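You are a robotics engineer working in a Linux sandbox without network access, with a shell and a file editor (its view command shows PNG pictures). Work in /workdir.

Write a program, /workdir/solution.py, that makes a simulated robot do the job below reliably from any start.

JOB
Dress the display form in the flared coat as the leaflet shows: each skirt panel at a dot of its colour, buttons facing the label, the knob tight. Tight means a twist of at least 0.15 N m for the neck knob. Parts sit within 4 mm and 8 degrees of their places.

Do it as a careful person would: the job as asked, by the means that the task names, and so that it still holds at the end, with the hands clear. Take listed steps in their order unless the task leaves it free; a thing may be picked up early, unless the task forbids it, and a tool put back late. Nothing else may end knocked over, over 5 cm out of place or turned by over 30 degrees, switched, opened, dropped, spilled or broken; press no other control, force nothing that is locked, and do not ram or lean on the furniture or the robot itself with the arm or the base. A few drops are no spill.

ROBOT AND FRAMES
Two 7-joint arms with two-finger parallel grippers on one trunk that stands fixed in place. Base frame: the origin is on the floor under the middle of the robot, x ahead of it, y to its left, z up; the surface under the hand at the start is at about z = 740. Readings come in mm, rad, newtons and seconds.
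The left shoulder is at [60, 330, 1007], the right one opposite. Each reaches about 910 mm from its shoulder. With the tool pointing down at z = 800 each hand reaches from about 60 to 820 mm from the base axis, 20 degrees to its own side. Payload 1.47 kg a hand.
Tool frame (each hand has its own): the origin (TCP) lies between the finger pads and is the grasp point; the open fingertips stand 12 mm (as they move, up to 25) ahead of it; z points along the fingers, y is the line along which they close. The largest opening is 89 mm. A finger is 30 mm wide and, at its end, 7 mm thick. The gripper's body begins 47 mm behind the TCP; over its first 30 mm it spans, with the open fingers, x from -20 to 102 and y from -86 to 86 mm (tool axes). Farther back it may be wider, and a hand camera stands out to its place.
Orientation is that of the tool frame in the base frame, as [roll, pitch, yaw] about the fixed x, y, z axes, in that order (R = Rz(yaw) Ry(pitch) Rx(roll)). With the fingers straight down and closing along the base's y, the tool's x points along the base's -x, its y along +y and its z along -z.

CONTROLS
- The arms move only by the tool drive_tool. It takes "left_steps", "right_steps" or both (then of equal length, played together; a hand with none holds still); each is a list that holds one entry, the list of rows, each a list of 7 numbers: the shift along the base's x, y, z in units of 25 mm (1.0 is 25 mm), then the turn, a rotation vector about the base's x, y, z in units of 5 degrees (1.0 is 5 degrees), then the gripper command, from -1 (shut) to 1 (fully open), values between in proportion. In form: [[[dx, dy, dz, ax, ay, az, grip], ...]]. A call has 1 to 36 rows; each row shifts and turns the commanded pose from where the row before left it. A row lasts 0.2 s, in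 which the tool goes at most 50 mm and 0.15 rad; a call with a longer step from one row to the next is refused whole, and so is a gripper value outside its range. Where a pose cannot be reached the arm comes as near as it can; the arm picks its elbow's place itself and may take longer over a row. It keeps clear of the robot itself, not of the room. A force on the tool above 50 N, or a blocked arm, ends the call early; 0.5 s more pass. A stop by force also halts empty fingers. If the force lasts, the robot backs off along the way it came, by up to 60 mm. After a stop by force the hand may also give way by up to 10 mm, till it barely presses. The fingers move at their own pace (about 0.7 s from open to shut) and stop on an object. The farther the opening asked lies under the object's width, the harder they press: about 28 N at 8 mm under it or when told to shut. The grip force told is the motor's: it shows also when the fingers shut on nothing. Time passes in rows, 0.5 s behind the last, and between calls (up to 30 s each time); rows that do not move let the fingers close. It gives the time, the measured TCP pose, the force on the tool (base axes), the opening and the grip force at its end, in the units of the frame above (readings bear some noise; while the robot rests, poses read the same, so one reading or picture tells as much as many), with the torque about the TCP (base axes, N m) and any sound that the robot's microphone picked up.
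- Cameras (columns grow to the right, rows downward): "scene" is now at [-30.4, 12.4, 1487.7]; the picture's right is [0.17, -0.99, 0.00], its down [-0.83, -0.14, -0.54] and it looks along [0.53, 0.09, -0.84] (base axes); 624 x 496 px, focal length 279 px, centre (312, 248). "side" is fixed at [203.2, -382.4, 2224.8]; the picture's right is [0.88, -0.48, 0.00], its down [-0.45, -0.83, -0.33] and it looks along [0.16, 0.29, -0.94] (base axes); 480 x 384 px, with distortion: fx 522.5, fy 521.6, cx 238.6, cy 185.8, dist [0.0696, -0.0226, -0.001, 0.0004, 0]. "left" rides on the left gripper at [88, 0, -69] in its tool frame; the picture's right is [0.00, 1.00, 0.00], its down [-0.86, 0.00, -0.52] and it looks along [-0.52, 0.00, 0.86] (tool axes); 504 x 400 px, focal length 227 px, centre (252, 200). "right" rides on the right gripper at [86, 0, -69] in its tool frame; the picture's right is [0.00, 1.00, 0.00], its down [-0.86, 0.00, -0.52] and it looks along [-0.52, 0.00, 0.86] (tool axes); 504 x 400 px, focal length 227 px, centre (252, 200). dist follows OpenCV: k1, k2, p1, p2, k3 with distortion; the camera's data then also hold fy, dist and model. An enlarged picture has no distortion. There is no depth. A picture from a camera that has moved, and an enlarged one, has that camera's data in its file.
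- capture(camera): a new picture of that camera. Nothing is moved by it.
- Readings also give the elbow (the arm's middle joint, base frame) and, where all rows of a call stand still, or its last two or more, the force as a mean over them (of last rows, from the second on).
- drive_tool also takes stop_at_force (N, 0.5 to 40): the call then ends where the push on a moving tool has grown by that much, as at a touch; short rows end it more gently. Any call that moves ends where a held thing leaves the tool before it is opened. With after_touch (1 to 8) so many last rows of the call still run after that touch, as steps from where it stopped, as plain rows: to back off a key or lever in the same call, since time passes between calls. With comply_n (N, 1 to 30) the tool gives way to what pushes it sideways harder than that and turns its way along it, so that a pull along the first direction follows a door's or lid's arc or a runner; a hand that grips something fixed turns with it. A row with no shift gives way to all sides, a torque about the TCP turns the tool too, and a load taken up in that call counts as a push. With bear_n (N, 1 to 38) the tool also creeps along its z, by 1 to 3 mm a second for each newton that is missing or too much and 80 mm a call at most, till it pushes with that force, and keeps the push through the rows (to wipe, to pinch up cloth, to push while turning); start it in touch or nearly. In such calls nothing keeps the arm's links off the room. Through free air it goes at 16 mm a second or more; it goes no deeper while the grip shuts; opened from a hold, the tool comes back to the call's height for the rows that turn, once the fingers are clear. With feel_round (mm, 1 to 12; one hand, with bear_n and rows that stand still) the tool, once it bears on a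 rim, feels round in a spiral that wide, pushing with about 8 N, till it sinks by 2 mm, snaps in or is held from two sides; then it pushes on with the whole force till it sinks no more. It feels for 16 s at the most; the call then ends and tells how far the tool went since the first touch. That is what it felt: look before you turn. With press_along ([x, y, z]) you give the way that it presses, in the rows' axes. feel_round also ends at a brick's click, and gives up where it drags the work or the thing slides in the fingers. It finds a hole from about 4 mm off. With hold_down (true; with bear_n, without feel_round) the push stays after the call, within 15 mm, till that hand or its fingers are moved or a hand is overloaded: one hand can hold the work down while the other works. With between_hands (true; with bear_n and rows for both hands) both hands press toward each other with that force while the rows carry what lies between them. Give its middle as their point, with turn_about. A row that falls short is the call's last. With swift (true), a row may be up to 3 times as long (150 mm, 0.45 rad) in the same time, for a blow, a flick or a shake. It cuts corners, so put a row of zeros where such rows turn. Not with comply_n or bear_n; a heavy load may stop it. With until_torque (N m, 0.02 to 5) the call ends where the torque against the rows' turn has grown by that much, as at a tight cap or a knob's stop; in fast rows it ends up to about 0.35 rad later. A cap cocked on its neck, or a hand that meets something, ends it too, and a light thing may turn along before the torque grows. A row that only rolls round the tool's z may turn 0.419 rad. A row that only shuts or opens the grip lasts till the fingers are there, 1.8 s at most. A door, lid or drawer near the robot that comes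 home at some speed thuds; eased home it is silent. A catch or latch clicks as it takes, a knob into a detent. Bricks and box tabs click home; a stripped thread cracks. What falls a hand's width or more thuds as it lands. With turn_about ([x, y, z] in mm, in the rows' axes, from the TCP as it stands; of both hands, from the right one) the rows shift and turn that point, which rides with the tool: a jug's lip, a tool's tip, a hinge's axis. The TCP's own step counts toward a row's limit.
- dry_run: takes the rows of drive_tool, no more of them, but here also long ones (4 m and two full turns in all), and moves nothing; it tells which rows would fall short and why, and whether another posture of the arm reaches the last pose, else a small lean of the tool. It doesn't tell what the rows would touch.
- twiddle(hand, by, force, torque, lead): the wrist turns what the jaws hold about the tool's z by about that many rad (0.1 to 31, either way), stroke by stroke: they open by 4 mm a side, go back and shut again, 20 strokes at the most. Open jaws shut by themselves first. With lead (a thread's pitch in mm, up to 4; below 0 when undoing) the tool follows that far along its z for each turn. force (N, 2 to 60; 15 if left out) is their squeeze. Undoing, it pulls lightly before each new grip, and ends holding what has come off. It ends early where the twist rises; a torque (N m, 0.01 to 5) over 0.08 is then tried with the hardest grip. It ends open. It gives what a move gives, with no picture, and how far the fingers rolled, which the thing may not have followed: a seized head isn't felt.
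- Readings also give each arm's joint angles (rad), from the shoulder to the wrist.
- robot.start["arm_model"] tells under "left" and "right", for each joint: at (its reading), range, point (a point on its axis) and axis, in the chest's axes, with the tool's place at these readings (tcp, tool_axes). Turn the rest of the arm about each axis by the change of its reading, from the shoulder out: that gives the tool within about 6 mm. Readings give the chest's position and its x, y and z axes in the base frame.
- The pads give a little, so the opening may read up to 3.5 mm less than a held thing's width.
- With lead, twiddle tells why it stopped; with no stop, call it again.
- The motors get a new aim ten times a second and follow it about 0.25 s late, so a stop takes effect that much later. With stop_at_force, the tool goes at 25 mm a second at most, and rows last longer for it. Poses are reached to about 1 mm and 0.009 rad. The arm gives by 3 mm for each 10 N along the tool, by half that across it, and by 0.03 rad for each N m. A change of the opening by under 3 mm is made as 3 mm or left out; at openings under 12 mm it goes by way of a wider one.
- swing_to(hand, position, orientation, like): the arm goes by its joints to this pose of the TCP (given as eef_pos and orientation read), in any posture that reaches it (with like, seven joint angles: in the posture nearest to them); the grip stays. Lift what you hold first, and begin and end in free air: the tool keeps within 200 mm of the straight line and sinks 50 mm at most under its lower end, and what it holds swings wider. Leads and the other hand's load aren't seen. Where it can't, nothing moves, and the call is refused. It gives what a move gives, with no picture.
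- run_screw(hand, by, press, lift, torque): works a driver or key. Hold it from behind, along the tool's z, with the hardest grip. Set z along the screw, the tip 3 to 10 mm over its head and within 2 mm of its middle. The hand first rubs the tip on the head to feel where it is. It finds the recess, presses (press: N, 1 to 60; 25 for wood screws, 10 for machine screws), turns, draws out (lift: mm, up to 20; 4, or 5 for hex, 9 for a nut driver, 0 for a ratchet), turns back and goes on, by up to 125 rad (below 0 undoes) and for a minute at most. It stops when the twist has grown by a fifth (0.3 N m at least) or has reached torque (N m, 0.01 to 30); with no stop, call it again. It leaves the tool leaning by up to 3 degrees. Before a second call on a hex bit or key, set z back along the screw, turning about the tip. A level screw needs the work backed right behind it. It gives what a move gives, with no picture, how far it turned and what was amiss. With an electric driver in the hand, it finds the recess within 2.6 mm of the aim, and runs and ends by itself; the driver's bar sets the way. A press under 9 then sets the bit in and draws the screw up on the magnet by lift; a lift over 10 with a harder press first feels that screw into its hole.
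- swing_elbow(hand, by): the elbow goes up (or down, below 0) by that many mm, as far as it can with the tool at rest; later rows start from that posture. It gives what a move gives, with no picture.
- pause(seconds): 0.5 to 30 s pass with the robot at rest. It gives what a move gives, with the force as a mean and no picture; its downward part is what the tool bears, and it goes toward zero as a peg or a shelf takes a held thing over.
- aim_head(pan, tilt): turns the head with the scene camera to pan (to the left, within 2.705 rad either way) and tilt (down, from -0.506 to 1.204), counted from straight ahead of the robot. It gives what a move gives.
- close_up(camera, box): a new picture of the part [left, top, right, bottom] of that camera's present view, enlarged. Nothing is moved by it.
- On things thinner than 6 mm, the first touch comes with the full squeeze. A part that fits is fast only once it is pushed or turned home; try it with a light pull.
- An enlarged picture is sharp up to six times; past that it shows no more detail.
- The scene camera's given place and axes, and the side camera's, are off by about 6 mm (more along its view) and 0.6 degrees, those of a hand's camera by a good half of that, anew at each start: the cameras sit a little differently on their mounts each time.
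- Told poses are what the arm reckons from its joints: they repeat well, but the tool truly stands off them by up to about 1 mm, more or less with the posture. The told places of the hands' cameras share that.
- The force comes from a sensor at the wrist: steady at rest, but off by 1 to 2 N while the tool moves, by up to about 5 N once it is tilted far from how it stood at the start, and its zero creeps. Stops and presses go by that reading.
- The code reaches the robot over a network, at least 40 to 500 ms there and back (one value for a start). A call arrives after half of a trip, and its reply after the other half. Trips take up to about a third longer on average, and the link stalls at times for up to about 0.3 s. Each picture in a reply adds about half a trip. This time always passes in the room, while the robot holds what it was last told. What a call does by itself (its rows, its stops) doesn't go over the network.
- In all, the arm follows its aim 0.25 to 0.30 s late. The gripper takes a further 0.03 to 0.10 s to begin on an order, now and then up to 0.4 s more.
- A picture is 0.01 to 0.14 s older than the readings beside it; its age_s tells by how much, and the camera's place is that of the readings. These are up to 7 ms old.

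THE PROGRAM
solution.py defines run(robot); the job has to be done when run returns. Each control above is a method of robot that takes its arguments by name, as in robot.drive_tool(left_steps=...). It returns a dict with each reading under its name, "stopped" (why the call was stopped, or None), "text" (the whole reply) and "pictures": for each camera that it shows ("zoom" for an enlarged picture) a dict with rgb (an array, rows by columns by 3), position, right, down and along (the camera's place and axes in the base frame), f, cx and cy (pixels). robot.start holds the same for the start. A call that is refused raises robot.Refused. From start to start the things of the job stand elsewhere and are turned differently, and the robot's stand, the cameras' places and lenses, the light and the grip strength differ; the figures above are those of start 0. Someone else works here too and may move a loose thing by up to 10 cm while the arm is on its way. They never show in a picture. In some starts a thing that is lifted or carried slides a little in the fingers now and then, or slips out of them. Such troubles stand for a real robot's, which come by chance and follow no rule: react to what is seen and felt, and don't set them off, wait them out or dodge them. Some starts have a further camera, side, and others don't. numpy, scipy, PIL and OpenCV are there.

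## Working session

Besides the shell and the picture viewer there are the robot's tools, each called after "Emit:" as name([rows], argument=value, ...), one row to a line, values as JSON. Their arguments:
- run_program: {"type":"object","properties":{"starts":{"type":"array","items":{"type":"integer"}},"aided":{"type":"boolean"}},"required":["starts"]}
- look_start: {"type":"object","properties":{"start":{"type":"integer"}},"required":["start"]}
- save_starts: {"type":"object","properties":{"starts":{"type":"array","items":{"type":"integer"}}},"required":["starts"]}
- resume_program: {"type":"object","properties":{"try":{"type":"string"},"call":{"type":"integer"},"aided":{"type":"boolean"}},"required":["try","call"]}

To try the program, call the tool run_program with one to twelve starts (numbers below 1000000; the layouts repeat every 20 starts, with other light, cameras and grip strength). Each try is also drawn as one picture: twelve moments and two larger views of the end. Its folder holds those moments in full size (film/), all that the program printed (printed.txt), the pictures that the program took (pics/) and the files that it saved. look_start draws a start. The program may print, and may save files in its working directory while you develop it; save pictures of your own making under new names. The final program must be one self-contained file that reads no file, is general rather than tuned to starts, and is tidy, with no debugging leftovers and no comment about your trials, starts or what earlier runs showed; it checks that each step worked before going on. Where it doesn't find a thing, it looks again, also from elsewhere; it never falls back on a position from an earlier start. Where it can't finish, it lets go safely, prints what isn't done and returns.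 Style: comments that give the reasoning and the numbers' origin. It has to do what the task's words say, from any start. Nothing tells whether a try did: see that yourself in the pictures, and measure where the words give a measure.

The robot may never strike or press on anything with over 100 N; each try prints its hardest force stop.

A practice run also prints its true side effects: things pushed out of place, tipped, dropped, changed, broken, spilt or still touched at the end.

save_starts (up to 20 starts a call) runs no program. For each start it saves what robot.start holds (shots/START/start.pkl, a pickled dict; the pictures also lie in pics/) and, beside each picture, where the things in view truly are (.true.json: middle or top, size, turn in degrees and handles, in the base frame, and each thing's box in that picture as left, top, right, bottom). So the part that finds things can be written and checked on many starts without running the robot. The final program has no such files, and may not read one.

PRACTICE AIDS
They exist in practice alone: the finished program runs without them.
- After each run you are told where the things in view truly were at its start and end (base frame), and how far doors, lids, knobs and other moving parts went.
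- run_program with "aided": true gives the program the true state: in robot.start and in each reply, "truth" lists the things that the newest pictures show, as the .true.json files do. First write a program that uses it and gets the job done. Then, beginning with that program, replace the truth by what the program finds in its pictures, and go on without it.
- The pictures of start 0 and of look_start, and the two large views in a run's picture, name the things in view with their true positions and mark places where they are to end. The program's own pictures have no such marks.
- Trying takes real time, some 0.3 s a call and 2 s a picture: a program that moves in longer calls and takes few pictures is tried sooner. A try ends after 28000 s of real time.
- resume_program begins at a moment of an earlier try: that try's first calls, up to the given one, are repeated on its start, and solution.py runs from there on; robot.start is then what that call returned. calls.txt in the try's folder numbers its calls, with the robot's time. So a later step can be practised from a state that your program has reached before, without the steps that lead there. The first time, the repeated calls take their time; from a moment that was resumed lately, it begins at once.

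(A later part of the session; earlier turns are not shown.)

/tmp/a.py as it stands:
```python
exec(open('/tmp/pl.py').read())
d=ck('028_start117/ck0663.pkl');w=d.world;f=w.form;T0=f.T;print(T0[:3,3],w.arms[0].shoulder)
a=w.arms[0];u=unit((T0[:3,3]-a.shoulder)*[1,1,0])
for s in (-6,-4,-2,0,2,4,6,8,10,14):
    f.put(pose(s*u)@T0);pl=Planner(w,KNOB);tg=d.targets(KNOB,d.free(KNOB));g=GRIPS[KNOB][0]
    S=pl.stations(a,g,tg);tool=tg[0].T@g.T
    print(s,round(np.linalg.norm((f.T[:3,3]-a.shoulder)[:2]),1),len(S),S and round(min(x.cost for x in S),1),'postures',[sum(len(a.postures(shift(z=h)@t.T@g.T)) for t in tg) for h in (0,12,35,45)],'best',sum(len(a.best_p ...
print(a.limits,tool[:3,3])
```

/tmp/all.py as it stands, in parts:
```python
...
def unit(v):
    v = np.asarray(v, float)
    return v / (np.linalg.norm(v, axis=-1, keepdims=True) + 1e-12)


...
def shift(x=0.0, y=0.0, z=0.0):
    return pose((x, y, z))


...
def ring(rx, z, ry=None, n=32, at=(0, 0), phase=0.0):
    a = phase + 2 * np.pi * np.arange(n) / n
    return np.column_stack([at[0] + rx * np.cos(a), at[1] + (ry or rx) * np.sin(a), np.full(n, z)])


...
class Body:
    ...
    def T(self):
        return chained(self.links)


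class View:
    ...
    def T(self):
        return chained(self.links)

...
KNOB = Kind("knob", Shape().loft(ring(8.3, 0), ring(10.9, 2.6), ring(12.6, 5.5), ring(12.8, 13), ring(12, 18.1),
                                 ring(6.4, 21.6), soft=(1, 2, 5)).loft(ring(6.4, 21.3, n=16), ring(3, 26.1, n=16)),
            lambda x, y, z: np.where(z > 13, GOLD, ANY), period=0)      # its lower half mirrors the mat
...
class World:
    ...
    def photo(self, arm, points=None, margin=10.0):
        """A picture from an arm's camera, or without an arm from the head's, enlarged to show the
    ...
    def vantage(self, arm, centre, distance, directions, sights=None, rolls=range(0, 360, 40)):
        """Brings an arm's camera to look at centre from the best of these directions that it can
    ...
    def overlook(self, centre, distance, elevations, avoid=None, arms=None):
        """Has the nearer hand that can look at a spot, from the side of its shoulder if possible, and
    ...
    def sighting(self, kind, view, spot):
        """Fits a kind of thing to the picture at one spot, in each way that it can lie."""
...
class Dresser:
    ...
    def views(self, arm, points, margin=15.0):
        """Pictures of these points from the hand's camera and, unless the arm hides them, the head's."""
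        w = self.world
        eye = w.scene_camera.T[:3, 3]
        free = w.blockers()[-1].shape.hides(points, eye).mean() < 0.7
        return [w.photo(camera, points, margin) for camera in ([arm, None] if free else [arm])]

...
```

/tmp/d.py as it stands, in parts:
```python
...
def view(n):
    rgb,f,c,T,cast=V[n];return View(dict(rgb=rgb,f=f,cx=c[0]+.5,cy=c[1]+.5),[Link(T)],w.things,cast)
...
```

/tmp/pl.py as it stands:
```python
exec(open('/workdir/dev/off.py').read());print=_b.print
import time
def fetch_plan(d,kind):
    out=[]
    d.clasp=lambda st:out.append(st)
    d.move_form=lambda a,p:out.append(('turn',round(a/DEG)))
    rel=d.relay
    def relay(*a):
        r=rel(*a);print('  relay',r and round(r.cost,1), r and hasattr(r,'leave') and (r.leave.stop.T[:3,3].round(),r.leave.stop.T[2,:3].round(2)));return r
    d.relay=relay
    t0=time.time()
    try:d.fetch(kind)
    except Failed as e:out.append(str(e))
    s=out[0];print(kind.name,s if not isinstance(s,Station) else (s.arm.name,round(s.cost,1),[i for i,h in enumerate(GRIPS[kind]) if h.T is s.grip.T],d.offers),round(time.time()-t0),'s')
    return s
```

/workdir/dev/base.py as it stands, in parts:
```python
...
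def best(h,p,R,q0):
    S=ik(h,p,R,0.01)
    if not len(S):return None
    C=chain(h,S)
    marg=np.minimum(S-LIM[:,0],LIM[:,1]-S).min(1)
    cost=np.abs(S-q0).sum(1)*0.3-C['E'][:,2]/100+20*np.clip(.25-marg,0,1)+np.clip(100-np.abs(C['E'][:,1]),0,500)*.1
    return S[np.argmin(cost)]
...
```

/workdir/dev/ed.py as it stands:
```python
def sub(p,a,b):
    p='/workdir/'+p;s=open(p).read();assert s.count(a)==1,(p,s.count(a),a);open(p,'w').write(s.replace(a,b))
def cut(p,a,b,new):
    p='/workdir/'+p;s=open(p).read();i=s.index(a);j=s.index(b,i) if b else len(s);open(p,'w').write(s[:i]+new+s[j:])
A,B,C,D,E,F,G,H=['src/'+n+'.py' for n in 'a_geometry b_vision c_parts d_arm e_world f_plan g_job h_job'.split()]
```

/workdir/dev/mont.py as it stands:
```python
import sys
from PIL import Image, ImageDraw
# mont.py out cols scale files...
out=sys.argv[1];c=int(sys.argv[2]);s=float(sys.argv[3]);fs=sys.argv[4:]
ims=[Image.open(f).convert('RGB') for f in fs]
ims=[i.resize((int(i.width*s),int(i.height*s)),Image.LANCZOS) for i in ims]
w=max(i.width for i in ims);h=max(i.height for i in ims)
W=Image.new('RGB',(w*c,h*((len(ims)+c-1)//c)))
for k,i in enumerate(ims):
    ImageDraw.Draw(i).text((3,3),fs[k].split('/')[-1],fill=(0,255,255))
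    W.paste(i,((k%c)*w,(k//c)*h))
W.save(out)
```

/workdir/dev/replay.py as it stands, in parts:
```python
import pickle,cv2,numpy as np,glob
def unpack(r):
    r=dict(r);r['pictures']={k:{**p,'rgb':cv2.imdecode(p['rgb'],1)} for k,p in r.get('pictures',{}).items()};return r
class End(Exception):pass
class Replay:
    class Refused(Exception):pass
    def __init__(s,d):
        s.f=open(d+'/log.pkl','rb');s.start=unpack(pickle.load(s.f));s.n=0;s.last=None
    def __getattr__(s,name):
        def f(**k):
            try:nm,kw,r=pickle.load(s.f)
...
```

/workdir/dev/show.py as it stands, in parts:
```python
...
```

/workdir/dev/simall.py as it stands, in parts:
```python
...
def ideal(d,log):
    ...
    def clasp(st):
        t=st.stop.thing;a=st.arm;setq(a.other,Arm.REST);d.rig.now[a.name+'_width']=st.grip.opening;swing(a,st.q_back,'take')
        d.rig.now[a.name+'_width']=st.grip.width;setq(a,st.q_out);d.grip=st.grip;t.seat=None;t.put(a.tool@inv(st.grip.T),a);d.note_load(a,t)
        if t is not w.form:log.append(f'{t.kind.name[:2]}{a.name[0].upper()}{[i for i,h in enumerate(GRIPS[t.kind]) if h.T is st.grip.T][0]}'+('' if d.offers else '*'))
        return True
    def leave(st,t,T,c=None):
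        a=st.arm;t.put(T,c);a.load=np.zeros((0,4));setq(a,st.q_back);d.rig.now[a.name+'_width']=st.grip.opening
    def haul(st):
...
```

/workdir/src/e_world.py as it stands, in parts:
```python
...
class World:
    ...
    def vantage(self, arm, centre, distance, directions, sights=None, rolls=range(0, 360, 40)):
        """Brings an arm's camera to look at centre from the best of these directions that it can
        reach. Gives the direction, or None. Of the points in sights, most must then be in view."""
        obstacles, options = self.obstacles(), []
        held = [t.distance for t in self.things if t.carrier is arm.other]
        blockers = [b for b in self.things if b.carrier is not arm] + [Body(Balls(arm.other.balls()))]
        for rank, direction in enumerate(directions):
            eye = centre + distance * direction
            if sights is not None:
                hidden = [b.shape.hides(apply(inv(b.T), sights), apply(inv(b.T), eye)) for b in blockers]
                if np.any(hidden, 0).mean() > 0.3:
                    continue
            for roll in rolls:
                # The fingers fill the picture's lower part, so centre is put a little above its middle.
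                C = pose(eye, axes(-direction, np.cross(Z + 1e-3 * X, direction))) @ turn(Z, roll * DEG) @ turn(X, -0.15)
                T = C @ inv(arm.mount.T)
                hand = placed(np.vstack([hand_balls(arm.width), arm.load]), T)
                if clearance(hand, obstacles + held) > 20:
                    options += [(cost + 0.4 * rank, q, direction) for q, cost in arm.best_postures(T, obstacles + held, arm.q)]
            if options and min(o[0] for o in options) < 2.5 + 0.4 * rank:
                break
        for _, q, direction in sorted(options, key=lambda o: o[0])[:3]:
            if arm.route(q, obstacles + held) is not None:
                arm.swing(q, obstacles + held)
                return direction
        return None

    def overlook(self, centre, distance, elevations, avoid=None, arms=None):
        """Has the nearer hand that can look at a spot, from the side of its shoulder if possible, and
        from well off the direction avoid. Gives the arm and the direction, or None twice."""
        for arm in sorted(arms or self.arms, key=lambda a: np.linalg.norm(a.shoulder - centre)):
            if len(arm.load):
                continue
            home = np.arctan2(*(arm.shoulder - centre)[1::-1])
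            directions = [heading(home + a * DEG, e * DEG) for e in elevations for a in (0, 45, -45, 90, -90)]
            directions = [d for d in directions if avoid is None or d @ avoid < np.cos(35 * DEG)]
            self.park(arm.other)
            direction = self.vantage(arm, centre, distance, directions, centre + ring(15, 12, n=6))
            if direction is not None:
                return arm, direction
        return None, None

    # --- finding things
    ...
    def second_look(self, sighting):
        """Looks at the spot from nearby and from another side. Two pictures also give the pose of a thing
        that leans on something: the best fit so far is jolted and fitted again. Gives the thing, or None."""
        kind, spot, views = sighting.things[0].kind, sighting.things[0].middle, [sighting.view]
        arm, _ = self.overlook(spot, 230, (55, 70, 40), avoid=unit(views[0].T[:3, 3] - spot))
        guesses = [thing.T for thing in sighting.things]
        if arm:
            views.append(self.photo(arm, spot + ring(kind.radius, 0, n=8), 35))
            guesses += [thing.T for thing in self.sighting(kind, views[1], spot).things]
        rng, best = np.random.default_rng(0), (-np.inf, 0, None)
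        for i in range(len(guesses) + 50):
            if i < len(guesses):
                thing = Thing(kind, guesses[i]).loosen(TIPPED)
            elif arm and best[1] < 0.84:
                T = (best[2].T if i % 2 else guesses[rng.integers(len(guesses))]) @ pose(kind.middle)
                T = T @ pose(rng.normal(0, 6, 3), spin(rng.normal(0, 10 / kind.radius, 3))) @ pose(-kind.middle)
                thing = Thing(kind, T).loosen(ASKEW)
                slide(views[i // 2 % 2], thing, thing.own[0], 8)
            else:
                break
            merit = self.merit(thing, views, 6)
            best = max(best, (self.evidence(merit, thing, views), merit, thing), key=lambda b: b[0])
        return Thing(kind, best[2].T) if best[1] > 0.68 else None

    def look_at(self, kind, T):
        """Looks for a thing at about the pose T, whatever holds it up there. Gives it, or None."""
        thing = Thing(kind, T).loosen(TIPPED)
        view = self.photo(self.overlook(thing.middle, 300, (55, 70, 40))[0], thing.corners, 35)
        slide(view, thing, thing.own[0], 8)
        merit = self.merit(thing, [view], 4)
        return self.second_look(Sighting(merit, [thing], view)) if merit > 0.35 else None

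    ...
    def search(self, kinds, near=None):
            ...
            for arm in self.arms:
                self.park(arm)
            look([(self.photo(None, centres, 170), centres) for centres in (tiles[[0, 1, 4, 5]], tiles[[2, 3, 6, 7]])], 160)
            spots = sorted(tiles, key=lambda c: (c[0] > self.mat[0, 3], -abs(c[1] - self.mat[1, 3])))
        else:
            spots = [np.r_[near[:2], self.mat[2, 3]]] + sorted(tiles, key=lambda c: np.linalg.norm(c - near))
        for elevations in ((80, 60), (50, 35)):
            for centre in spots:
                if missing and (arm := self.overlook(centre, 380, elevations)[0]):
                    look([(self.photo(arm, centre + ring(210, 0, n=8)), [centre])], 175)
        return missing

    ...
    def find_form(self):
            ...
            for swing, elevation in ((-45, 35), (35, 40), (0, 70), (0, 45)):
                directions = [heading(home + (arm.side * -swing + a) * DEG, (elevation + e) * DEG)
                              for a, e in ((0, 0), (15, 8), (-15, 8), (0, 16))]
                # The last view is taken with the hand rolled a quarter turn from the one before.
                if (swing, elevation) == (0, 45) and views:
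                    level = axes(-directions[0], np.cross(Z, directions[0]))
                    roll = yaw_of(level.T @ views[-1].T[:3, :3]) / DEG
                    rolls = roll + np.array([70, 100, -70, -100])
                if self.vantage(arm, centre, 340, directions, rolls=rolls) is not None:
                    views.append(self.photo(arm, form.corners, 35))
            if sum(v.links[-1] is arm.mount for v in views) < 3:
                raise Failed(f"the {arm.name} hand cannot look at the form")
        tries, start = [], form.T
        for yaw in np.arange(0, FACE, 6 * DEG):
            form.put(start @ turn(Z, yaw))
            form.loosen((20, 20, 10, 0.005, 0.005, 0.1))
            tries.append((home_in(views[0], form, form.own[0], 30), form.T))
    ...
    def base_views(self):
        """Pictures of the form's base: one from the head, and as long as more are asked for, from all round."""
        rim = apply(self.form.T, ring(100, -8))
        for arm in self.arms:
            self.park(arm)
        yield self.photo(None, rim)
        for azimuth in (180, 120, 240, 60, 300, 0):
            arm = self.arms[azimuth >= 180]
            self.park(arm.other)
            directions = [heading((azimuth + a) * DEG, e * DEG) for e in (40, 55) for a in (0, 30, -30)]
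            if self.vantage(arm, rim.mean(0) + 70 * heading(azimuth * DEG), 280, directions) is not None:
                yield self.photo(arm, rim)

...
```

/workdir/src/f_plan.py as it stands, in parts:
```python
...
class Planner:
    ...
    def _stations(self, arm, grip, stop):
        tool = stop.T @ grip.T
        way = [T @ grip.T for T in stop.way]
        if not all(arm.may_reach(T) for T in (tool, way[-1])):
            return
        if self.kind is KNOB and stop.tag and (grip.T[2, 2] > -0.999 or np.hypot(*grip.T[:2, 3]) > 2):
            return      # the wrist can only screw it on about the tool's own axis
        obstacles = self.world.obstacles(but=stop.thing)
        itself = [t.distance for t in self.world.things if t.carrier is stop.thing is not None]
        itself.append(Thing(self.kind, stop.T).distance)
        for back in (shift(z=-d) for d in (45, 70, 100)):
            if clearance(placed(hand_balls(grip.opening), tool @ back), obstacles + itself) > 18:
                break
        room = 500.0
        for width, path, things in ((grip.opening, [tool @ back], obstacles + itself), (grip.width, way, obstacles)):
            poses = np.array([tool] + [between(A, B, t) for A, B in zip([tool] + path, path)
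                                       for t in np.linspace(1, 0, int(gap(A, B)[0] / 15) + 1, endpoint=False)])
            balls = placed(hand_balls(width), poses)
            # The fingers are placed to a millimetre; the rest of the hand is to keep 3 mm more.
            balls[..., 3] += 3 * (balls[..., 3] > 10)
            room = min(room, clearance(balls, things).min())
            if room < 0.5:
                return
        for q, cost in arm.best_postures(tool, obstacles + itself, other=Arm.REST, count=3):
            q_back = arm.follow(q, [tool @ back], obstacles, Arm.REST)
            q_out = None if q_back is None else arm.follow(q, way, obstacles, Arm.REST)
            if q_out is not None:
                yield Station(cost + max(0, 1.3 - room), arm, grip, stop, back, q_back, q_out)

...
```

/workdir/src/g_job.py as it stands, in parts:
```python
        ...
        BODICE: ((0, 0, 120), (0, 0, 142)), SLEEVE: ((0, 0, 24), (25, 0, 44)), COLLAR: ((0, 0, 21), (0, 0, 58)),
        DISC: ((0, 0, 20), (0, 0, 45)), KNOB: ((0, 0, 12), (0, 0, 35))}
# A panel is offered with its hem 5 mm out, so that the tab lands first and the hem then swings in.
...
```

```bash
cd /workdir; cat > /tmp/e.py <<'E'
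exec(open('/workdir/dev/ed.py').read())
sub(E,'''        arm, _ = self.overlook(spot, 230, (55, 70, 40), avoid=unit(views[0].T[:3, 3] - spot))
        guesses = [thing.T for thing in sighting.things]
        if arm:
            views.append(self.photo(arm, spot + ring(kind.radius, 0, n=8), 35))
            guesses += [thing.T for thing in self.sighting(kind, views[1], spot).things]
''','''        for distance in (230, 320, 410):
            if arm := self.overlook(spot, distance, (55, 70, 40), avoid=unit(views[0].T[:3, 3] - spot)):
                break
        else:
            return None
        views.append(self.photo(arm, spot + ring(kind.radius, 0, n=8), 35))
        guesses = [thing.T for thing in sighting.things + self.sighting(kind, views[1], spot).things]
''')
sub(E,"elif arm and best[1] < 0.84:","elif best[1] < 0.84:")
sub(E,'''    def overlook(self, centre, distance, elevations, avoid=None, arms=None):''','''    def overlook(self, centre, distance, elevations, avoid=None):''')
sub(E,"Gives the arm and the direction, or None twice.","Gives the arm, or None.")
sub(E,"sorted(arms or self.arms, key=lambda a: np.linalg.norm(a.shoulder - centre))","sorted(self.arms, key=lambda a: np.linalg.norm(a.shoulder - centre))")
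sub(E,'''            direction = self.vantage(arm, centre, distance, directions, centre + ring(15, 12, n=6))
            if direction is not None:
                return arm, direction
        return None, None
''','''            if self.vantage(arm, centre, distance, directions, centre + ring(15, 12, n=6)):
                return arm
        return None
''')
sub(E,"reach. Gives the direction, or None. Of the points in sights, most must then be in view.","reach, and tells whether it has. Of the points in sights, most must then be in view.")
sub(E,"options += [(cost + 0.4 * rank, q, direction) for","options += [(cost + 0.4 * rank, q) for")
sub(E,'''        for _, q, direction in sorted(options, key=lambda o: o[0])[:3]:''','''        for _, q in sorted(options, key=lambda o: o[0])[:3]:''')
sub(E,'''                return direction
        return None
''','''                return True
        return False
''')
sub(E,"self.overlook(thing.middle, 300, (55, 70, 40))[0]","self.overlook(thing.middle, 300, (55, 70, 40))")
sub(E,"(arm := self.overlook(centre, 380, elevations)[0])","(arm := self.overlook(centre, 380, elevations))")
sub(E,"rolls=rolls) is not None:","rolls=rolls):")
sub(E,"280, directions) is not None:","280, directions):")
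sub(G,"280, directions) is not None:","280, directions):")
sub(F,'''        for back in (shift(z=-d) for d in (45, 70, 100)):
''','''        # The knob's seat is at the limit of the arm's reach, so there the hand rises no more than it must.
        for back in (shift(z=-d) for d in (33 if self.kind is KNOB and stop.tag else 45, 70, 100)):
''')
sub(G,"KNOB: ((0, 0, 12), (0, 0, 35))","KNOB: ((0, 0, 12), (0, 0, 30))")
E
python3 /tmp/e.py; grep -n "vantage\|overlook" src/*.py dev/dbg.py | cut -c1-160; python3 /tmp/a.py | cut -c1-100;  awk '/take belt/{f=1} f' runs/028_start63/trace.txt | grep -v "review\|checkpoint" | cut -c1-170 | head -75
```

```text
src/e_world.py:126:    def vantage(self, arm, centre, distance, directions, sights=None, rolls=range(0, 360, 40)):
src/e_world.py:153:    def overlook(self, centre, distance, elevations, avoid=None):
src/e_world.py:163:            if self.vantage(arm, centre, distance, directions, centre + ring(15, 12, n=6)):
src/e_world.py:246:            if arm := self.overlook(spot, distance, (55, 70, 40), avoid=unit(views[0].T[:3, 3] - spot)):
src/e_world.py:270:        view = self.photo(self.overlook(thing.middle, 300, (55, 70, 40)), thing.corners, 35)
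src/e_world.py:321:                if missing and (arm := self.overlook(centre, 380, elevations)):
src/e_world.py:363:                if self.vantage(arm, centre, 340, directions, rolls=rolls):
src/e_world.py:430:            if self.vantage(arm, rim.mean(0) + 70 * heading(azimuth * DEG), 280, directions):
src/g_job.py:313:            if w.vantage(arm, corners.mean(0), 280, directions):
[620.01  24.19 765.47] [  60.1  330.  1006.9]
-6 632.0 36 0.1 postures [1283, 1214, 1059, 945] best 12 [ 0.05  0.99  1.46  0.72 -1.1   1.93  0.31]
-4 634.0 36 0.1 postures [1268, 1208, 1032, 838] best 12 [ 0.08  1.03  1.55  0.68 -1.19  1.97  0.31]
-2 636.0 36 0.1 postures [1243, 1178, 977, 605] best 12 [ 0.1   0.98  1.4   0.66 -1.07  1.93  0.28]
0 638.0 36 0.1 postures [1212, 1159, 921, 0] best 12 [ 0.26  0.79  0.65  0.68 -0.45  1.76  0.13]
2 640.0 36 0.1 postures [1212, 1124, 832, 0] best 12 [ 0.55  0.75 -0.12  0.66  0.08  1.73 -0.05]
4 642.0 36 0.1 postures [1172, 1093, 538, 0] best 12 [ 0.5   0.78  0.01  0.61 -0.01  1.75 -0.02]
6 644.0 33 0.3 postures [1156, 1055, 0, 0] best 12 [ 0.5   0.81  0.01  0.55 -0.01  1.78 -0.02]
8 646.0 0 [] postures [1112, 1030, 0, 0] best 12 []
10 648.0 0 [] postures [1092, 983, 0, 0] best 12 []
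14 652.0 0 [] postures [1023, 833, 0, 0] best 12 []
[[-3.05 -2.02 -3.05 -0.05 -3.05 -1.66 -3.05]
 [ 3.05  2.06  3.05  2.9   3.05  3.11  3.05]] [ 632.26   17.35 1039.54]
[417 804s] take belt right True cost 0.0 grip [0] w 58.0 F [-0.6 -0.8 -0.1]
[419 807s] refit belt 0.92 1 moved [ 0.6 -0.6 -0.5 -0.5 -0.3 -1.9]
   carried: strays(direct) 4 dq 1.9
[423 812s] refit belt 0.98 2 moved [ 0.   0.1 -0.   0.4  0.  -2.3]
[423 812s]   sight [ -0.1  -1.  154.4   0.7   0.4  -2.8] F [-0.4 -1.1  0.1] w 58.0
[425 815s] refit belt 0.82 1 moved [ 0.2  0.  -0.   0.2 -6.4 -0.2]
[425 815s]   sight [ -2.7   1.8 134.2  -0.3  -0.3  -0.7] F [-0.2 -0.8  0. ] w 58.0
[427 817s] refit belt 0.86 1 moved [ 0.2 -0.  -0.1  0.2 -6.3 -0.2]
[427 817s]   sight [  0.5   0.8 131.5   0.1  -7.3  -0.3] F [-0.6 -0.9 -0.1] w 58.0
[430 820s] refit belt 0.92 2 moved [ 0.8  0.1  0.2  1.  -9.5  0.3]
[430 820s]   sight [ -0.4  -0.1 130.9   1.3  -6.5   0.4] F [-0.5 -0.9 -0.2] w 58.0
[433 824s] refit belt 0.97 2 moved [-0.6 -0.1  0.3 -1.3 13.3 -0.4]
[433 824s]   sight [ -1.    1.  131.3  -1.1  13.2  -0.5] F [-0.4 -1.1 -0.1] w 58.0
[436]    stopped: row 2 (right hand): the force on the tool changed by as much as  [-0.8 -1.7  0.1]
[437 842s] refit belt 0.85 1 moved [ 0.2  0.  -0.2  0.1 -6.8 -0.4]
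[437 842s]   sight [ 0.9  0.2 97.2  0.5 -0.1  0.1] F [-0.8 -1.7  0.1] w 58.0
[438]    stopped: row 4 (right hand): the force on the tool changed by as much as  [-2.8 -3.1  0.4]
[439 844s] refit belt 0.89 1 moved [ 0.1  0.  -0.   0.4 -6.1  0.2]
[439 844s]   sight [ 0.6  0.1 95.1  0.6  0.4  0.4] F [-2.8 -3.1  0.4] w 58.0
[441 846s] refit belt 0.85 1 moved [ 0.1  0.  -0.1  0.2 -5.8 -0.1]
[441 846s]   sight [  1.4   1.1 131.5   1.   -6.6   0.3] F [-0.5 -0.9 -0.3] w 58.0
[444 848s] refit belt 0.95 2 moved [-0.3 -0.   0.3 -0.4  7.4 -0.1]
[444 848s]   sight [  0.2   1.  132.2   0.1   1.9  -0.1] F [-0.2 -1.  -0.3] w 58.0
[447 851s] refit belt 0.85 2 moved [ 0.2  0.  -0.3  0.2 -1.5  0.4]
[447 851s]   sight [  0.5   1.4 131.9   0.1   4.8   0.8] F [-0.3 -0.8  0. ] w 58.0
[449 854s] refit belt 0.82 1 moved [ 0.2  0.  -0.2  0.2 -6.3 -0.5]
[449 854s]   sight [  1.6   0.7 131.6   0.2  -0.5   0.2] F [-0.3 -0.9  0. ] w 58.0
[451 855s] refit belt 0.85 1 moved [ 0.1  0.   0.1  0.7 -5.8 -0.1]
[451 855s]   sight [  0.5  -0.3 131.7   0.3  -0.1   0.4] F [-0.1 -1.  -0.1] w 58.0
[452]    stopped: row 32 (right hand): the force on the tool changed by as much as [-0.7 -1.2 -0.2]
[453 863s] refit belt 0.97 1 moved [ 0.1  0.  -0.   0.2 -0.5  0. ]
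[453 863s]   sight [ 0.5  0.2 96.3  0.8 -6.5  0.3] F [-0.7 -1.2 -0.2] w 58.0
[454]    stopped: row 4 (right hand): the force on the tool changed by as much as  [-3.  -2.9  0.7]
[455 866s] refit belt 0.86 1 moved [ 0.2 -0.  -0.2  0.2 -1.6 -0.1]
[455 866s]   sight [ 0.4  0.1 95.4  0.4 -0.6  0.4] F [-3.  -2.9  0.7] w 58.0
[457 868s] refit belt 0.96 1 moved [-0.1 -0.  -0.1 -0.1  0.5  0.2]
[457 868s]   sight [  2.    1.2 132.4   0.3  -0.1   0.5] F [-0.4 -1.   0. ] w 58.0
[459 870s] refit belt 0.96 1 moved [ 0.   0.  -0.1  0.1 -0.1  0. ]
[459 870s]   sight [  2.3  -0.2 131.5  -0.1  -0.1   0. ] F [-0.3 -0.8 -0.1] w 58.0
[461 871s] refit belt 0.96 1 moved [ 0.  0.  0.  0. -0.  0.]
[461 871s]   sight [  2.2  -0.5 132.8   0.   -0.1   0.1] F [-0.4 -1.  -0.1] w 58.0
[463 873s] refit belt 0.96 1 moved [ 0.  -0.  -0.  -0.1 -0.  -0.1]
[463 873s]   sight [  2.5   0.5 132.7  -0.1  -0.    0. ] F [-0.2 -1.  -0.1] w 58.0
[465 874s] refit belt 0.97 1 moved [ 0.  -0.   0.1 -0.   0.1 -0. ]
[465 874s]   sight [  0.8   0.5 132.8  -0.1   0.1   0.1] F [-0.3 -1.1 -0.3] w 58.0
[467]    stopped: row 3 (right hand): the force on the tool changed by as much as  [-2.4 -2.3  0.2]
[468 883s] refit belt 0.97 1 moved [ 0.   0.  -0.   0.2 -0.3 -0.1]
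[468 883s]   sight [ 1.2  0.2 95.8  0.6 -6.8 -0. ] F [-2.4 -2.3  0.2] w 58.0
[469]    stopped: row 4 (right hand): the force on the tool changed by as much as  [-3.2 -3.1 -0.2]
[470 885s] refit belt 0.93 1 moved [ 0.1 -0.   0.7  0.3  3.6  0.2]
[470 885s]   sight [ 0.8  0.1 93.9  1.1 -6.5  0.1] F [-3.2 -3.1 -0.2] w 58.0
[472 888s] refit belt 0.81 1 moved [  0.8  -0.   -0.4   0.4 -10.    0.3]
[472 888s]   sight [  2.9   0.9 133.5   1.5 -21.4   0.3] F [-0.2 -0.9 -0.2] w 58.0
[474 891s] refit belt 0.98 1 moved [-0.9 -0.1  0.4 -2.  22.2 -0.2]
   carried: strays(direct) 8 dq 2.0
[477 893s] refit belt 0.94 2 moved [-0.1 -0.   0.2 -0.2  0.7 -0.2]
[477 893s]   sight [  0.5   0.  154.3   0.6  -5.1  -0.4] F [-0.7 -0.3 -0.3] w 58.0
[480 896s] refit belt 0.89 2 moved [ 1.   0.1 -0.8  0.7 -9.2 -0.4]
[480 896s]   sight [ -0.5   0.3 131.6   0.5  -5.   -0.5] F [-0.1 -1.2 -0.1] w 58.0
[483 899s] refit belt 0.81 2 moved [-0.5 -0.1  0.8 -0.8 11.3  0.6]
[483 899s]   sight [ -0.5   0.1 132.6  -0.2   6.2   0.8] F [-0.2 -1.1 -0.2] w 58.0
[486 902s] refit belt 0.98 2 moved [ 0.3 -0.  -0.5 -0.9  4.4 -0.2]
[486 902s]   sight [  0.3  -0.2 131.8   0.   -1.    0. ] F [-0.2 -1.1 -0.2] w 58.0
[488]    stopped: row 3 (right hand): the force on the tool changed by as much as  [-3.5 -1.   0.5]
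[489 912s] refit belt 0.94 1 moved [0.7 0.  0.2 0.2 1.  0.1]
[489 912s]   sight [-0.9 -0.1 94.8  0.4 -1.   0.2] F [-3.5 -1.   0.5] w 58.0
[490]    stopped: row 5 (right hand): the force on the tool changed by as much as  [-4.3 -1.7  0.8]
[491 914s] refit belt 0.89 1 moved [ 0.8  0.  -0.8  0.3 -9.5  0.1]
[491 914s]   sight [  0.1  -0.2  94.2   0.7 -13.6   0.4] F [-4.3 -1.7  0.8] w 58.0
[494 917s] refit belt 0.94 2 moved [ 0.3 -0.   0.5 -1.1 -1.6  0.1]
[494 917s]   sight [  1.9  -0.8 133.   -0.6 -12.6   0.1] F [-0.1 -1.2 -0.1] w 58.0
[497 920s] refit belt 0.81 2 moved [ 0.4  0.  -0.1  0.8 -2.4  1.3]
[497 920s]   sight [  1.8   0.4 130.2   1.1  -1.    1.5] F [-0.2 -0.9 -0.1] w 58.0
[500 922s] refit belt 0.94 2 moved [-0.9  0.   0.6 -1.  19.4 -1.8]
[500 922s]   sight [  0.9   0.2 132.9  -0.7  19.4  -1.9] F [-0.4 -0.9  0. ] w 58.0
```

```bash
cd /workdir/runs/028_start63; python3 ../../dev/mont.py /tmp/m.png 2 0.72 o0423_sight.jpg o0425_sight.jpg o0427_sight.jpg o0433_sight.jpg o0439_sight.jpg o0465_sight.jpg; awk '/take belt/{f=1} f' trace.txt | grep -v "review\|checkpoint\|refit" | cut -c1-150 | tail -n +42 | head -90
```

```text
[500 922s]   sight [  0.9   0.2 132.9  -0.7  19.4  -1.9] F [-0.4 -0.9  0. ] w 58.0
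[502 929s]   sight [  3.    0.4 133.7  -0.9  -3.5  -0.6] F [-0.3 -0.9 -0.2] w 58.0
[505 932s]   sight [  0.3   0.4 130.9   1.5  -2.8   0.8] F [-0.4 -1.1  0. ] w 58.0
[508]    stopped: row 2 (right hand): the force on the tool changed by as much as  [-1.1 -0.2  0.1]
[509 943s]   sight [-0.1  0.1 97.3  1.   0.1  1. ] F [-1.1 -0.2  0.1] w 58.0
[510]    stopped: row 5 (right hand): the force on the tool changed by as much as  [-1.4 -0.5 -0.4]
[511 946s]   sight [  0.5  -0.1  92.9   1.6 -11.7   1.1] F [-1.4 -0.5 -0.4] w 58.0
[514 948s]   sight [  2.1  -0.9 135.    1.5 -22.5   0.1] F [-0.1 -1.2  0. ] w 58.0
[517 952s]   sight [  0.8  -1.1 132.2  -2.   29.6  -0.3] F [-0.6 -0.7  0. ] w 58.0
[519 962s]   sight [ -0.6  -0.5 132.4   0.2   0.6  -0.2] F [-0.2 -0.8  0. ] w 58.0
[523 977s]   sight [ 1.  -0.7  0.2 -0.3 -0.2 -0.2] F [-0.2 -0.8  0.2] w 58.0
[526 981s] INSPECT belt True [ 0.8 -0.6  0.5  0.  -0.1 -0.1] form [612.7  58.7 765. ] 179.2
[537 1000s] take bodice left True cost 0.0 grip [26] w 22.0 F [ 0.4 -0.5  1.3]
   carried: strays(direct) 83 dq 9.7
Looking again: the form has gone astray.
[544 1010s] ASTRAY form [613.  59. 885.] None
[545 1010s] FOUND sleeve [669. 457. 816.] up [-0.02  0.    1.  ]
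   carried: strays(direct) 0 dq 0.1
Looking again: the form has gone astray.
[548 1042s] ASTRAY form [612.  60. 885.] None
[549 1042s] FOUND sleeve [669. 457. 816.] up [-0.02  0.    1.  ]
   carried: strays(direct) 7 dq 10.3
[558]    stopped: row 6 (left hand): the force on the tool changed by as much as w [ 0.1 -0.6  2.3]
[560 1092s] LAID bodice [ 478. -126.  799.] None
[571 1113s] take bodice right True cost 0.0 grip [1] w 22.0 F [-0.7 -1.   0.1]
   carried: strays(direct) 0 dq 4.4
[578 1121s]   sight [  2.6  -0.5 141.6  -0.1  -0.    0.1] F [-0.3 -0.7 -0.7] w 22.0
[581 1124s]   sight [  0.6  -0.2 119.5  -0.2   0.1   0. ] F [-0.3 -0.8 -0.6] w 22.0
[583]    stopped: row 19 (right hand): the force on the tool changed by as much as [-0.7 -1.1 -0.6]
[585 1136s]   sight [ 1.9 -0.9 19.4 -0.2 -1.  -0.2] F [-0.7 -1.1 -0.6] w 22.0
[588 1140s]   sight [ 1.7 -0.7  2.7 -0.1 -0.8 -0.2] F [-3.5 -1.   1.4] w 22.0
[591 1147s]   sight [  0.8   0.5 120.5  -0.1  -0.4   0. ] F [-0.3 -0.6 -0.7] w 22.0
[594 1149s]   sight [ -0.4   0.3 121.2  -0.1  -0.4   0.1] F [-0.4 -1.1 -0.4] w 22.0
[595]    stopped: row 10 (right hand): the force on the tool changed by as much as [-1.2 -1.  -0.8]
[597 1153s]   sight [  0.2   0.4 115.5  -0.2  -0.1   0.1] F [-1.2 -1.  -0.8] w 22.0
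[600 1155s]   sight [ -0.4   0.4 119.8  -0.2  -0.    0.1] F [-0.4 -1.1 -0.7] w 22.0
[603 1157s]   sight [ -0.6  -0.  121.4   0.3   0.1  -0.3] F [-0.6 -1.1 -0.3] w 22.0
[604]    stopped: row 10 (right hand): the force on the tool changed by as much as [-0.2 -0.9  0.1]
[606 1161s]   sight [ -0.9  -0.  115.5   0.3   0.1  -0.4] F [-0.2 -0.9  0.1] w 22.0
[609 1163s]   sight [ -0.7   0.2 119.8   0.3   0.1  -0.4] F [-0.5 -1.2 -0.5] w 22.0
   carried: strays(direct) 0 dq 0.3
[615 1168s]   sight [  0.2  -0.1 142.5  -0.1  -0.1   0.1] F [-0.4 -1.  -0.8] w 22.0
[618 1170s]   sight [  0.5  -0.7 120.   -0.2  -0.    0.1] F [-0.4 -0.9 -0.5] w 22.0
[620]    stopped: row 18 (right hand): the force on the tool changed by as much as [-1.  -1.  -0.8]
[622 1183s]   sight [ 1.8 -0.9 24.1 -0.  -1.  -0.2] F [-1.  -1.  -0.8] w 22.0
[625 1187s]   sight [ 1.7 -0.7  3.2 -0.  -0.8 -0.3] F [-3.8 -2.7  1.9] w 22.0
[628 1193s]   sight [  0.7  -0.5 118.6  -0.2  -0.4   0. ] F [-0.3 -0.8 -0.5] w 22.0
[631 1196s]   sight [ -1.   -0.8 119.3  -0.2   0.1   0. ] F [-0.5 -1.  -0.5] w 22.0
[634 1198s]   sight [ -1.1  -0.8 119.2  -0.2   0.1   0.1] F [-0.5 -1.  -0.5] w 22.0
[637 1200s]   sight [ -1.   -0.8 119.4  -0.2   0.1   0.1] F [-0.5 -1.  -0.6] w 22.0
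[640 1202s]   sight [ -1.   -0.9 119.2  -0.3   0.1   0.1] F [-0.6 -0.9 -0.3] w 22.0
[641]    stopped: row 8 (right hand): the force on the tool changed by as much as  [-0.3 -1.1  0.6]
[643 1206s]   sight [ -1.4  -0.3 115.4  -0.2   0.3   0.1] F [-0.3 -1.1  0.6] w 22.0
[646 1208s]   sight [ -1.4   0.2 120.    0.2   0.3   0.2] F [-0.6 -1.  -0.2] w 22.0
[649 1210s]   sight [  0.6  -0.2 120.6   0.3  -0.3   0.1] F [-0.1 -0.9 -0.5] w 22.0
[651]    stopped: row 19 (right hand): the force on the tool changed by as much as [-0.5 -0.7 -0.2]
[653 1222s]   sight [ 1.7 -0.6 19.1  0.3 -0.9 -0.2] F [-0.5 -0.7 -0.2] w 22.0
[656 1226s]   sight [ 1.6 -0.3  3.   0.3 -0.8 -0.3] F [-4.1 -2.8  2.5] w 22.0
[659 1233s]   sight [  0.6   0.2 120.5   0.1  -0.4  -0. ] F [-0.2 -0.8 -0.4] w 22.0
   carried: strays(direct) 0 dq 5.7
[672]    stopped: row 6 (right hand): the force on the tool changed by as much as  [-0.1 -0.7  0.5]
[674 1256s] LAID bodice [ 479. -126.  799.] None
[684 1278s] take bodice left True cost 0.1 grip [23] w 22.0 F [ 0.3 -0.5  2.3]
   carried: strays(direct) 0 dq 5.0
[691 1287s]   sight [ -0.6   0.4 142.   -0.1  -0.3   0.1] F [ 0.4 -0.8  1.1] w 22.0
[694 1290s]   sight [ -0.4   1.1 120.    0.2   0.2   0.1] F [ 0.7 -0.6  1.2] w 22.0
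[697 1292s]   sight [  0.8   0.2 119.7   0.2   0.2   0.1] F [ 0.3 -1.   0.8] w 22.0
[700]    stopped: row 2 (left hand): the force on the tool changed by as much as w [ 0.  -0.6  0.7]
[702 1306s]   sight [ 1.1  0.1  7.4  0.2 -0.6  0.1] F [ 0.  -0.6  0.7] w 22.0
[705 1308s]   sight [ 1.2  0.4  2.   0.  -0.6 -0. ] F [-2.4 -0.4  2.9] w 22.0
[709 1312s] INSPECT bodice True [ 1.   0.3 -0.   0.1  0.  -0. ] form [612.1  60.9 765.7] 179.3
[717 1326s] take sleeve left True cost 0.0 grip [4] w 21.3 F [ 0.5 -0.8  1.2]
   carried: strays(direct) 24 dq 2.8
[725 1338s]   sight [24.3  1.3 43.5  0.2 -0.2 -0.2] F [ 0.5 -0.9  1.1] w 21.3
[728 1341s]   sight [ 0.  -0.7 24.1  0.3 -0.3 -0.2] F [ 0.4 -0.8  1. ] w 20.7
[731 1347s]   sight [-0.2 -0.5  0.9  0.2  0.1  0.5] F [ 0.3 -0.7  1.4] w 20.7
[735 1352s] INSPECT sleeve True [ 0.1 -0.2  0.4  0.1  1.7 -0.2] form [611.6  60.3 766.2] 179.5
[743 1368s] take sleeve left True cost 0.1 grip [2] w 21.3 F [-0.1 -0.6  1.3]
   carried: strays(direct) 11 dq 2.7
[750 1377s]   sight [25.7  0.8 44.4  0.1 -0.   0.4] F [ 0.1 -0.7  1.4] w 21.3
[753 1381s]   sight [-0.4 -0.1 23.9  0.6 -0.1 -0.6] F [ 0.2 -0.7  1.2] w 21.3
[756 1388s]   sight [-0.3 -0.4  0.5  0.1 -0.   0.2] F [ 0.1 -0.4  3. ] w 21.3
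[760 1392s] INSPECT sleeve True [-0.  -0.1  0.8  0.1  0.8 -0.2] form [613.2  60.2 765.8] 179.4
[779 1430s] take collar right False cost 0.0 grip [2] w 46.0 F [-0.6 -0.7  0.2]
Looking again: the collar has gone astray.
[785 1439s] ASTRAY collar [ 458. -332.  755.] None
[792] second look collar 0.98 [ 461. -275.  755.] [0.01 0.01 1.  ] -> (array([ 461., -275.,  756.]), array([ 0.01, -0.02,  1.  ])) [np.float64(0.85)] 
[792 1450s] FOUND collar [ 461. -275.  756.] up [ 0.01 -0.02  1.  ]
[800 1467s] take collar right True cost 0.0 grip [4] w 31.9 F [-0.5 -0.5  0.4]
   carried: strays(direct) 11 dq 4.6
```

View /tmp/m.png

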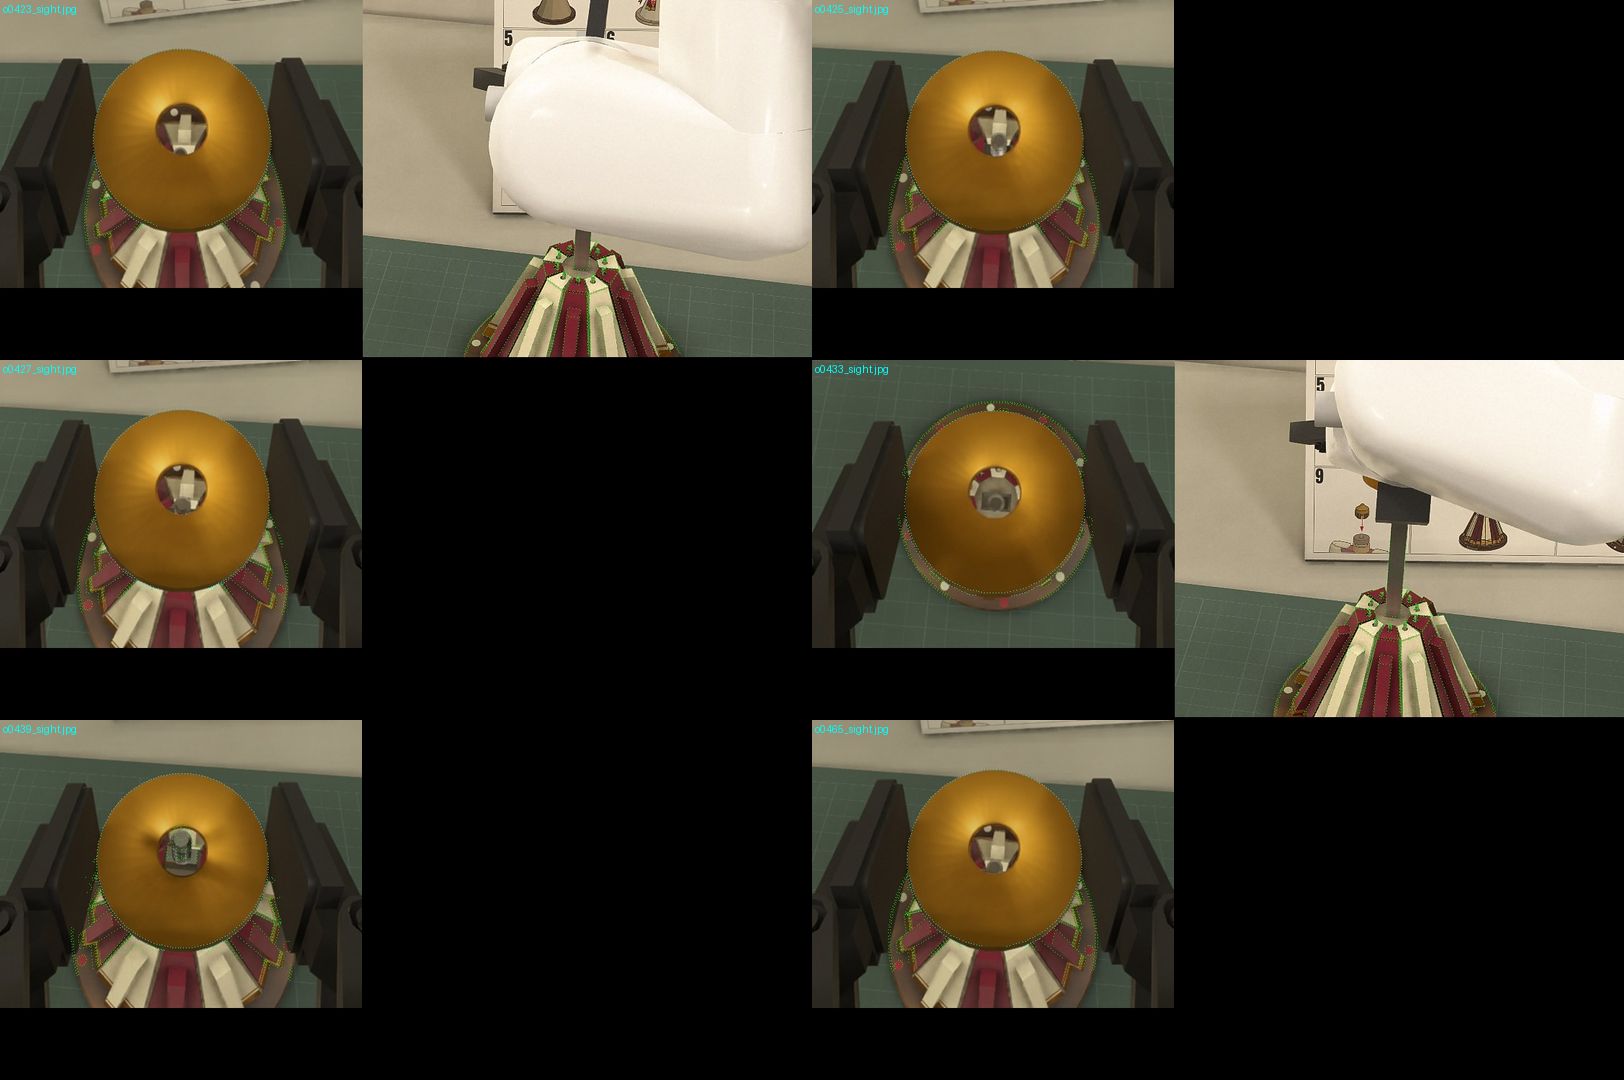

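```bash
cd /workdir/runs/028_start63; python3 ../../dev/show.py 028_start63 538 549 | cut -c1-170; python3 ../../dev/mont.py /tmp/m.png 2 0.7 o0581_sight.jpg o0588_sight.jpg o0603_sight.jpg o0606_sight.jpg o0697_sight.jpg o0705_sight.jpg;python3 ../../dev/mont.py /tmp/m2.png 4 0.7 /tmp/c54[2-8].png
```

```text
538 drive_tool left 10 [ 0.09  0.53 45.38] 13.0 -> [573.  616.6 828.5] F [ 0.2 -0.5  0.5] T [ 0.1  -0.03 -0.02] w 22.0 27.5 
539 close_up left
540 close_up scene
541 swing_to left 1 [0 0 0] 44.5 -> [504.9 561.6 936.4] F [ 0.7 -0.5  0.3] T [-0.13 -0.08  0.09] w 22.0 27.2 
542 swing_to left 1 [0 0 0] 44.5 -> [ 629.9  318.2 1140.9] F [ 0.7 -0.6  0.3] T [-0.12  0.08  0.12] w 22.0 26.8 
543 swing_to left 1 [0 0 0] 44.5 -> [ 599.6   58.1 1152.5] F [ 0.6 -0.4  0.7] T [0.   0.23 0.05] w 22.0 27.1 
544 close_up left
545 close_up scene
546 close_up left
547 swing_to left 1 [0 0 0] 44.5 -> [ 597.    59.3 1152.7] F [ 0.  -0.9  0.4] T [0.03 0.19 0.12] w 22.0 27.2 
548 close_up left
549 close_up scene
```

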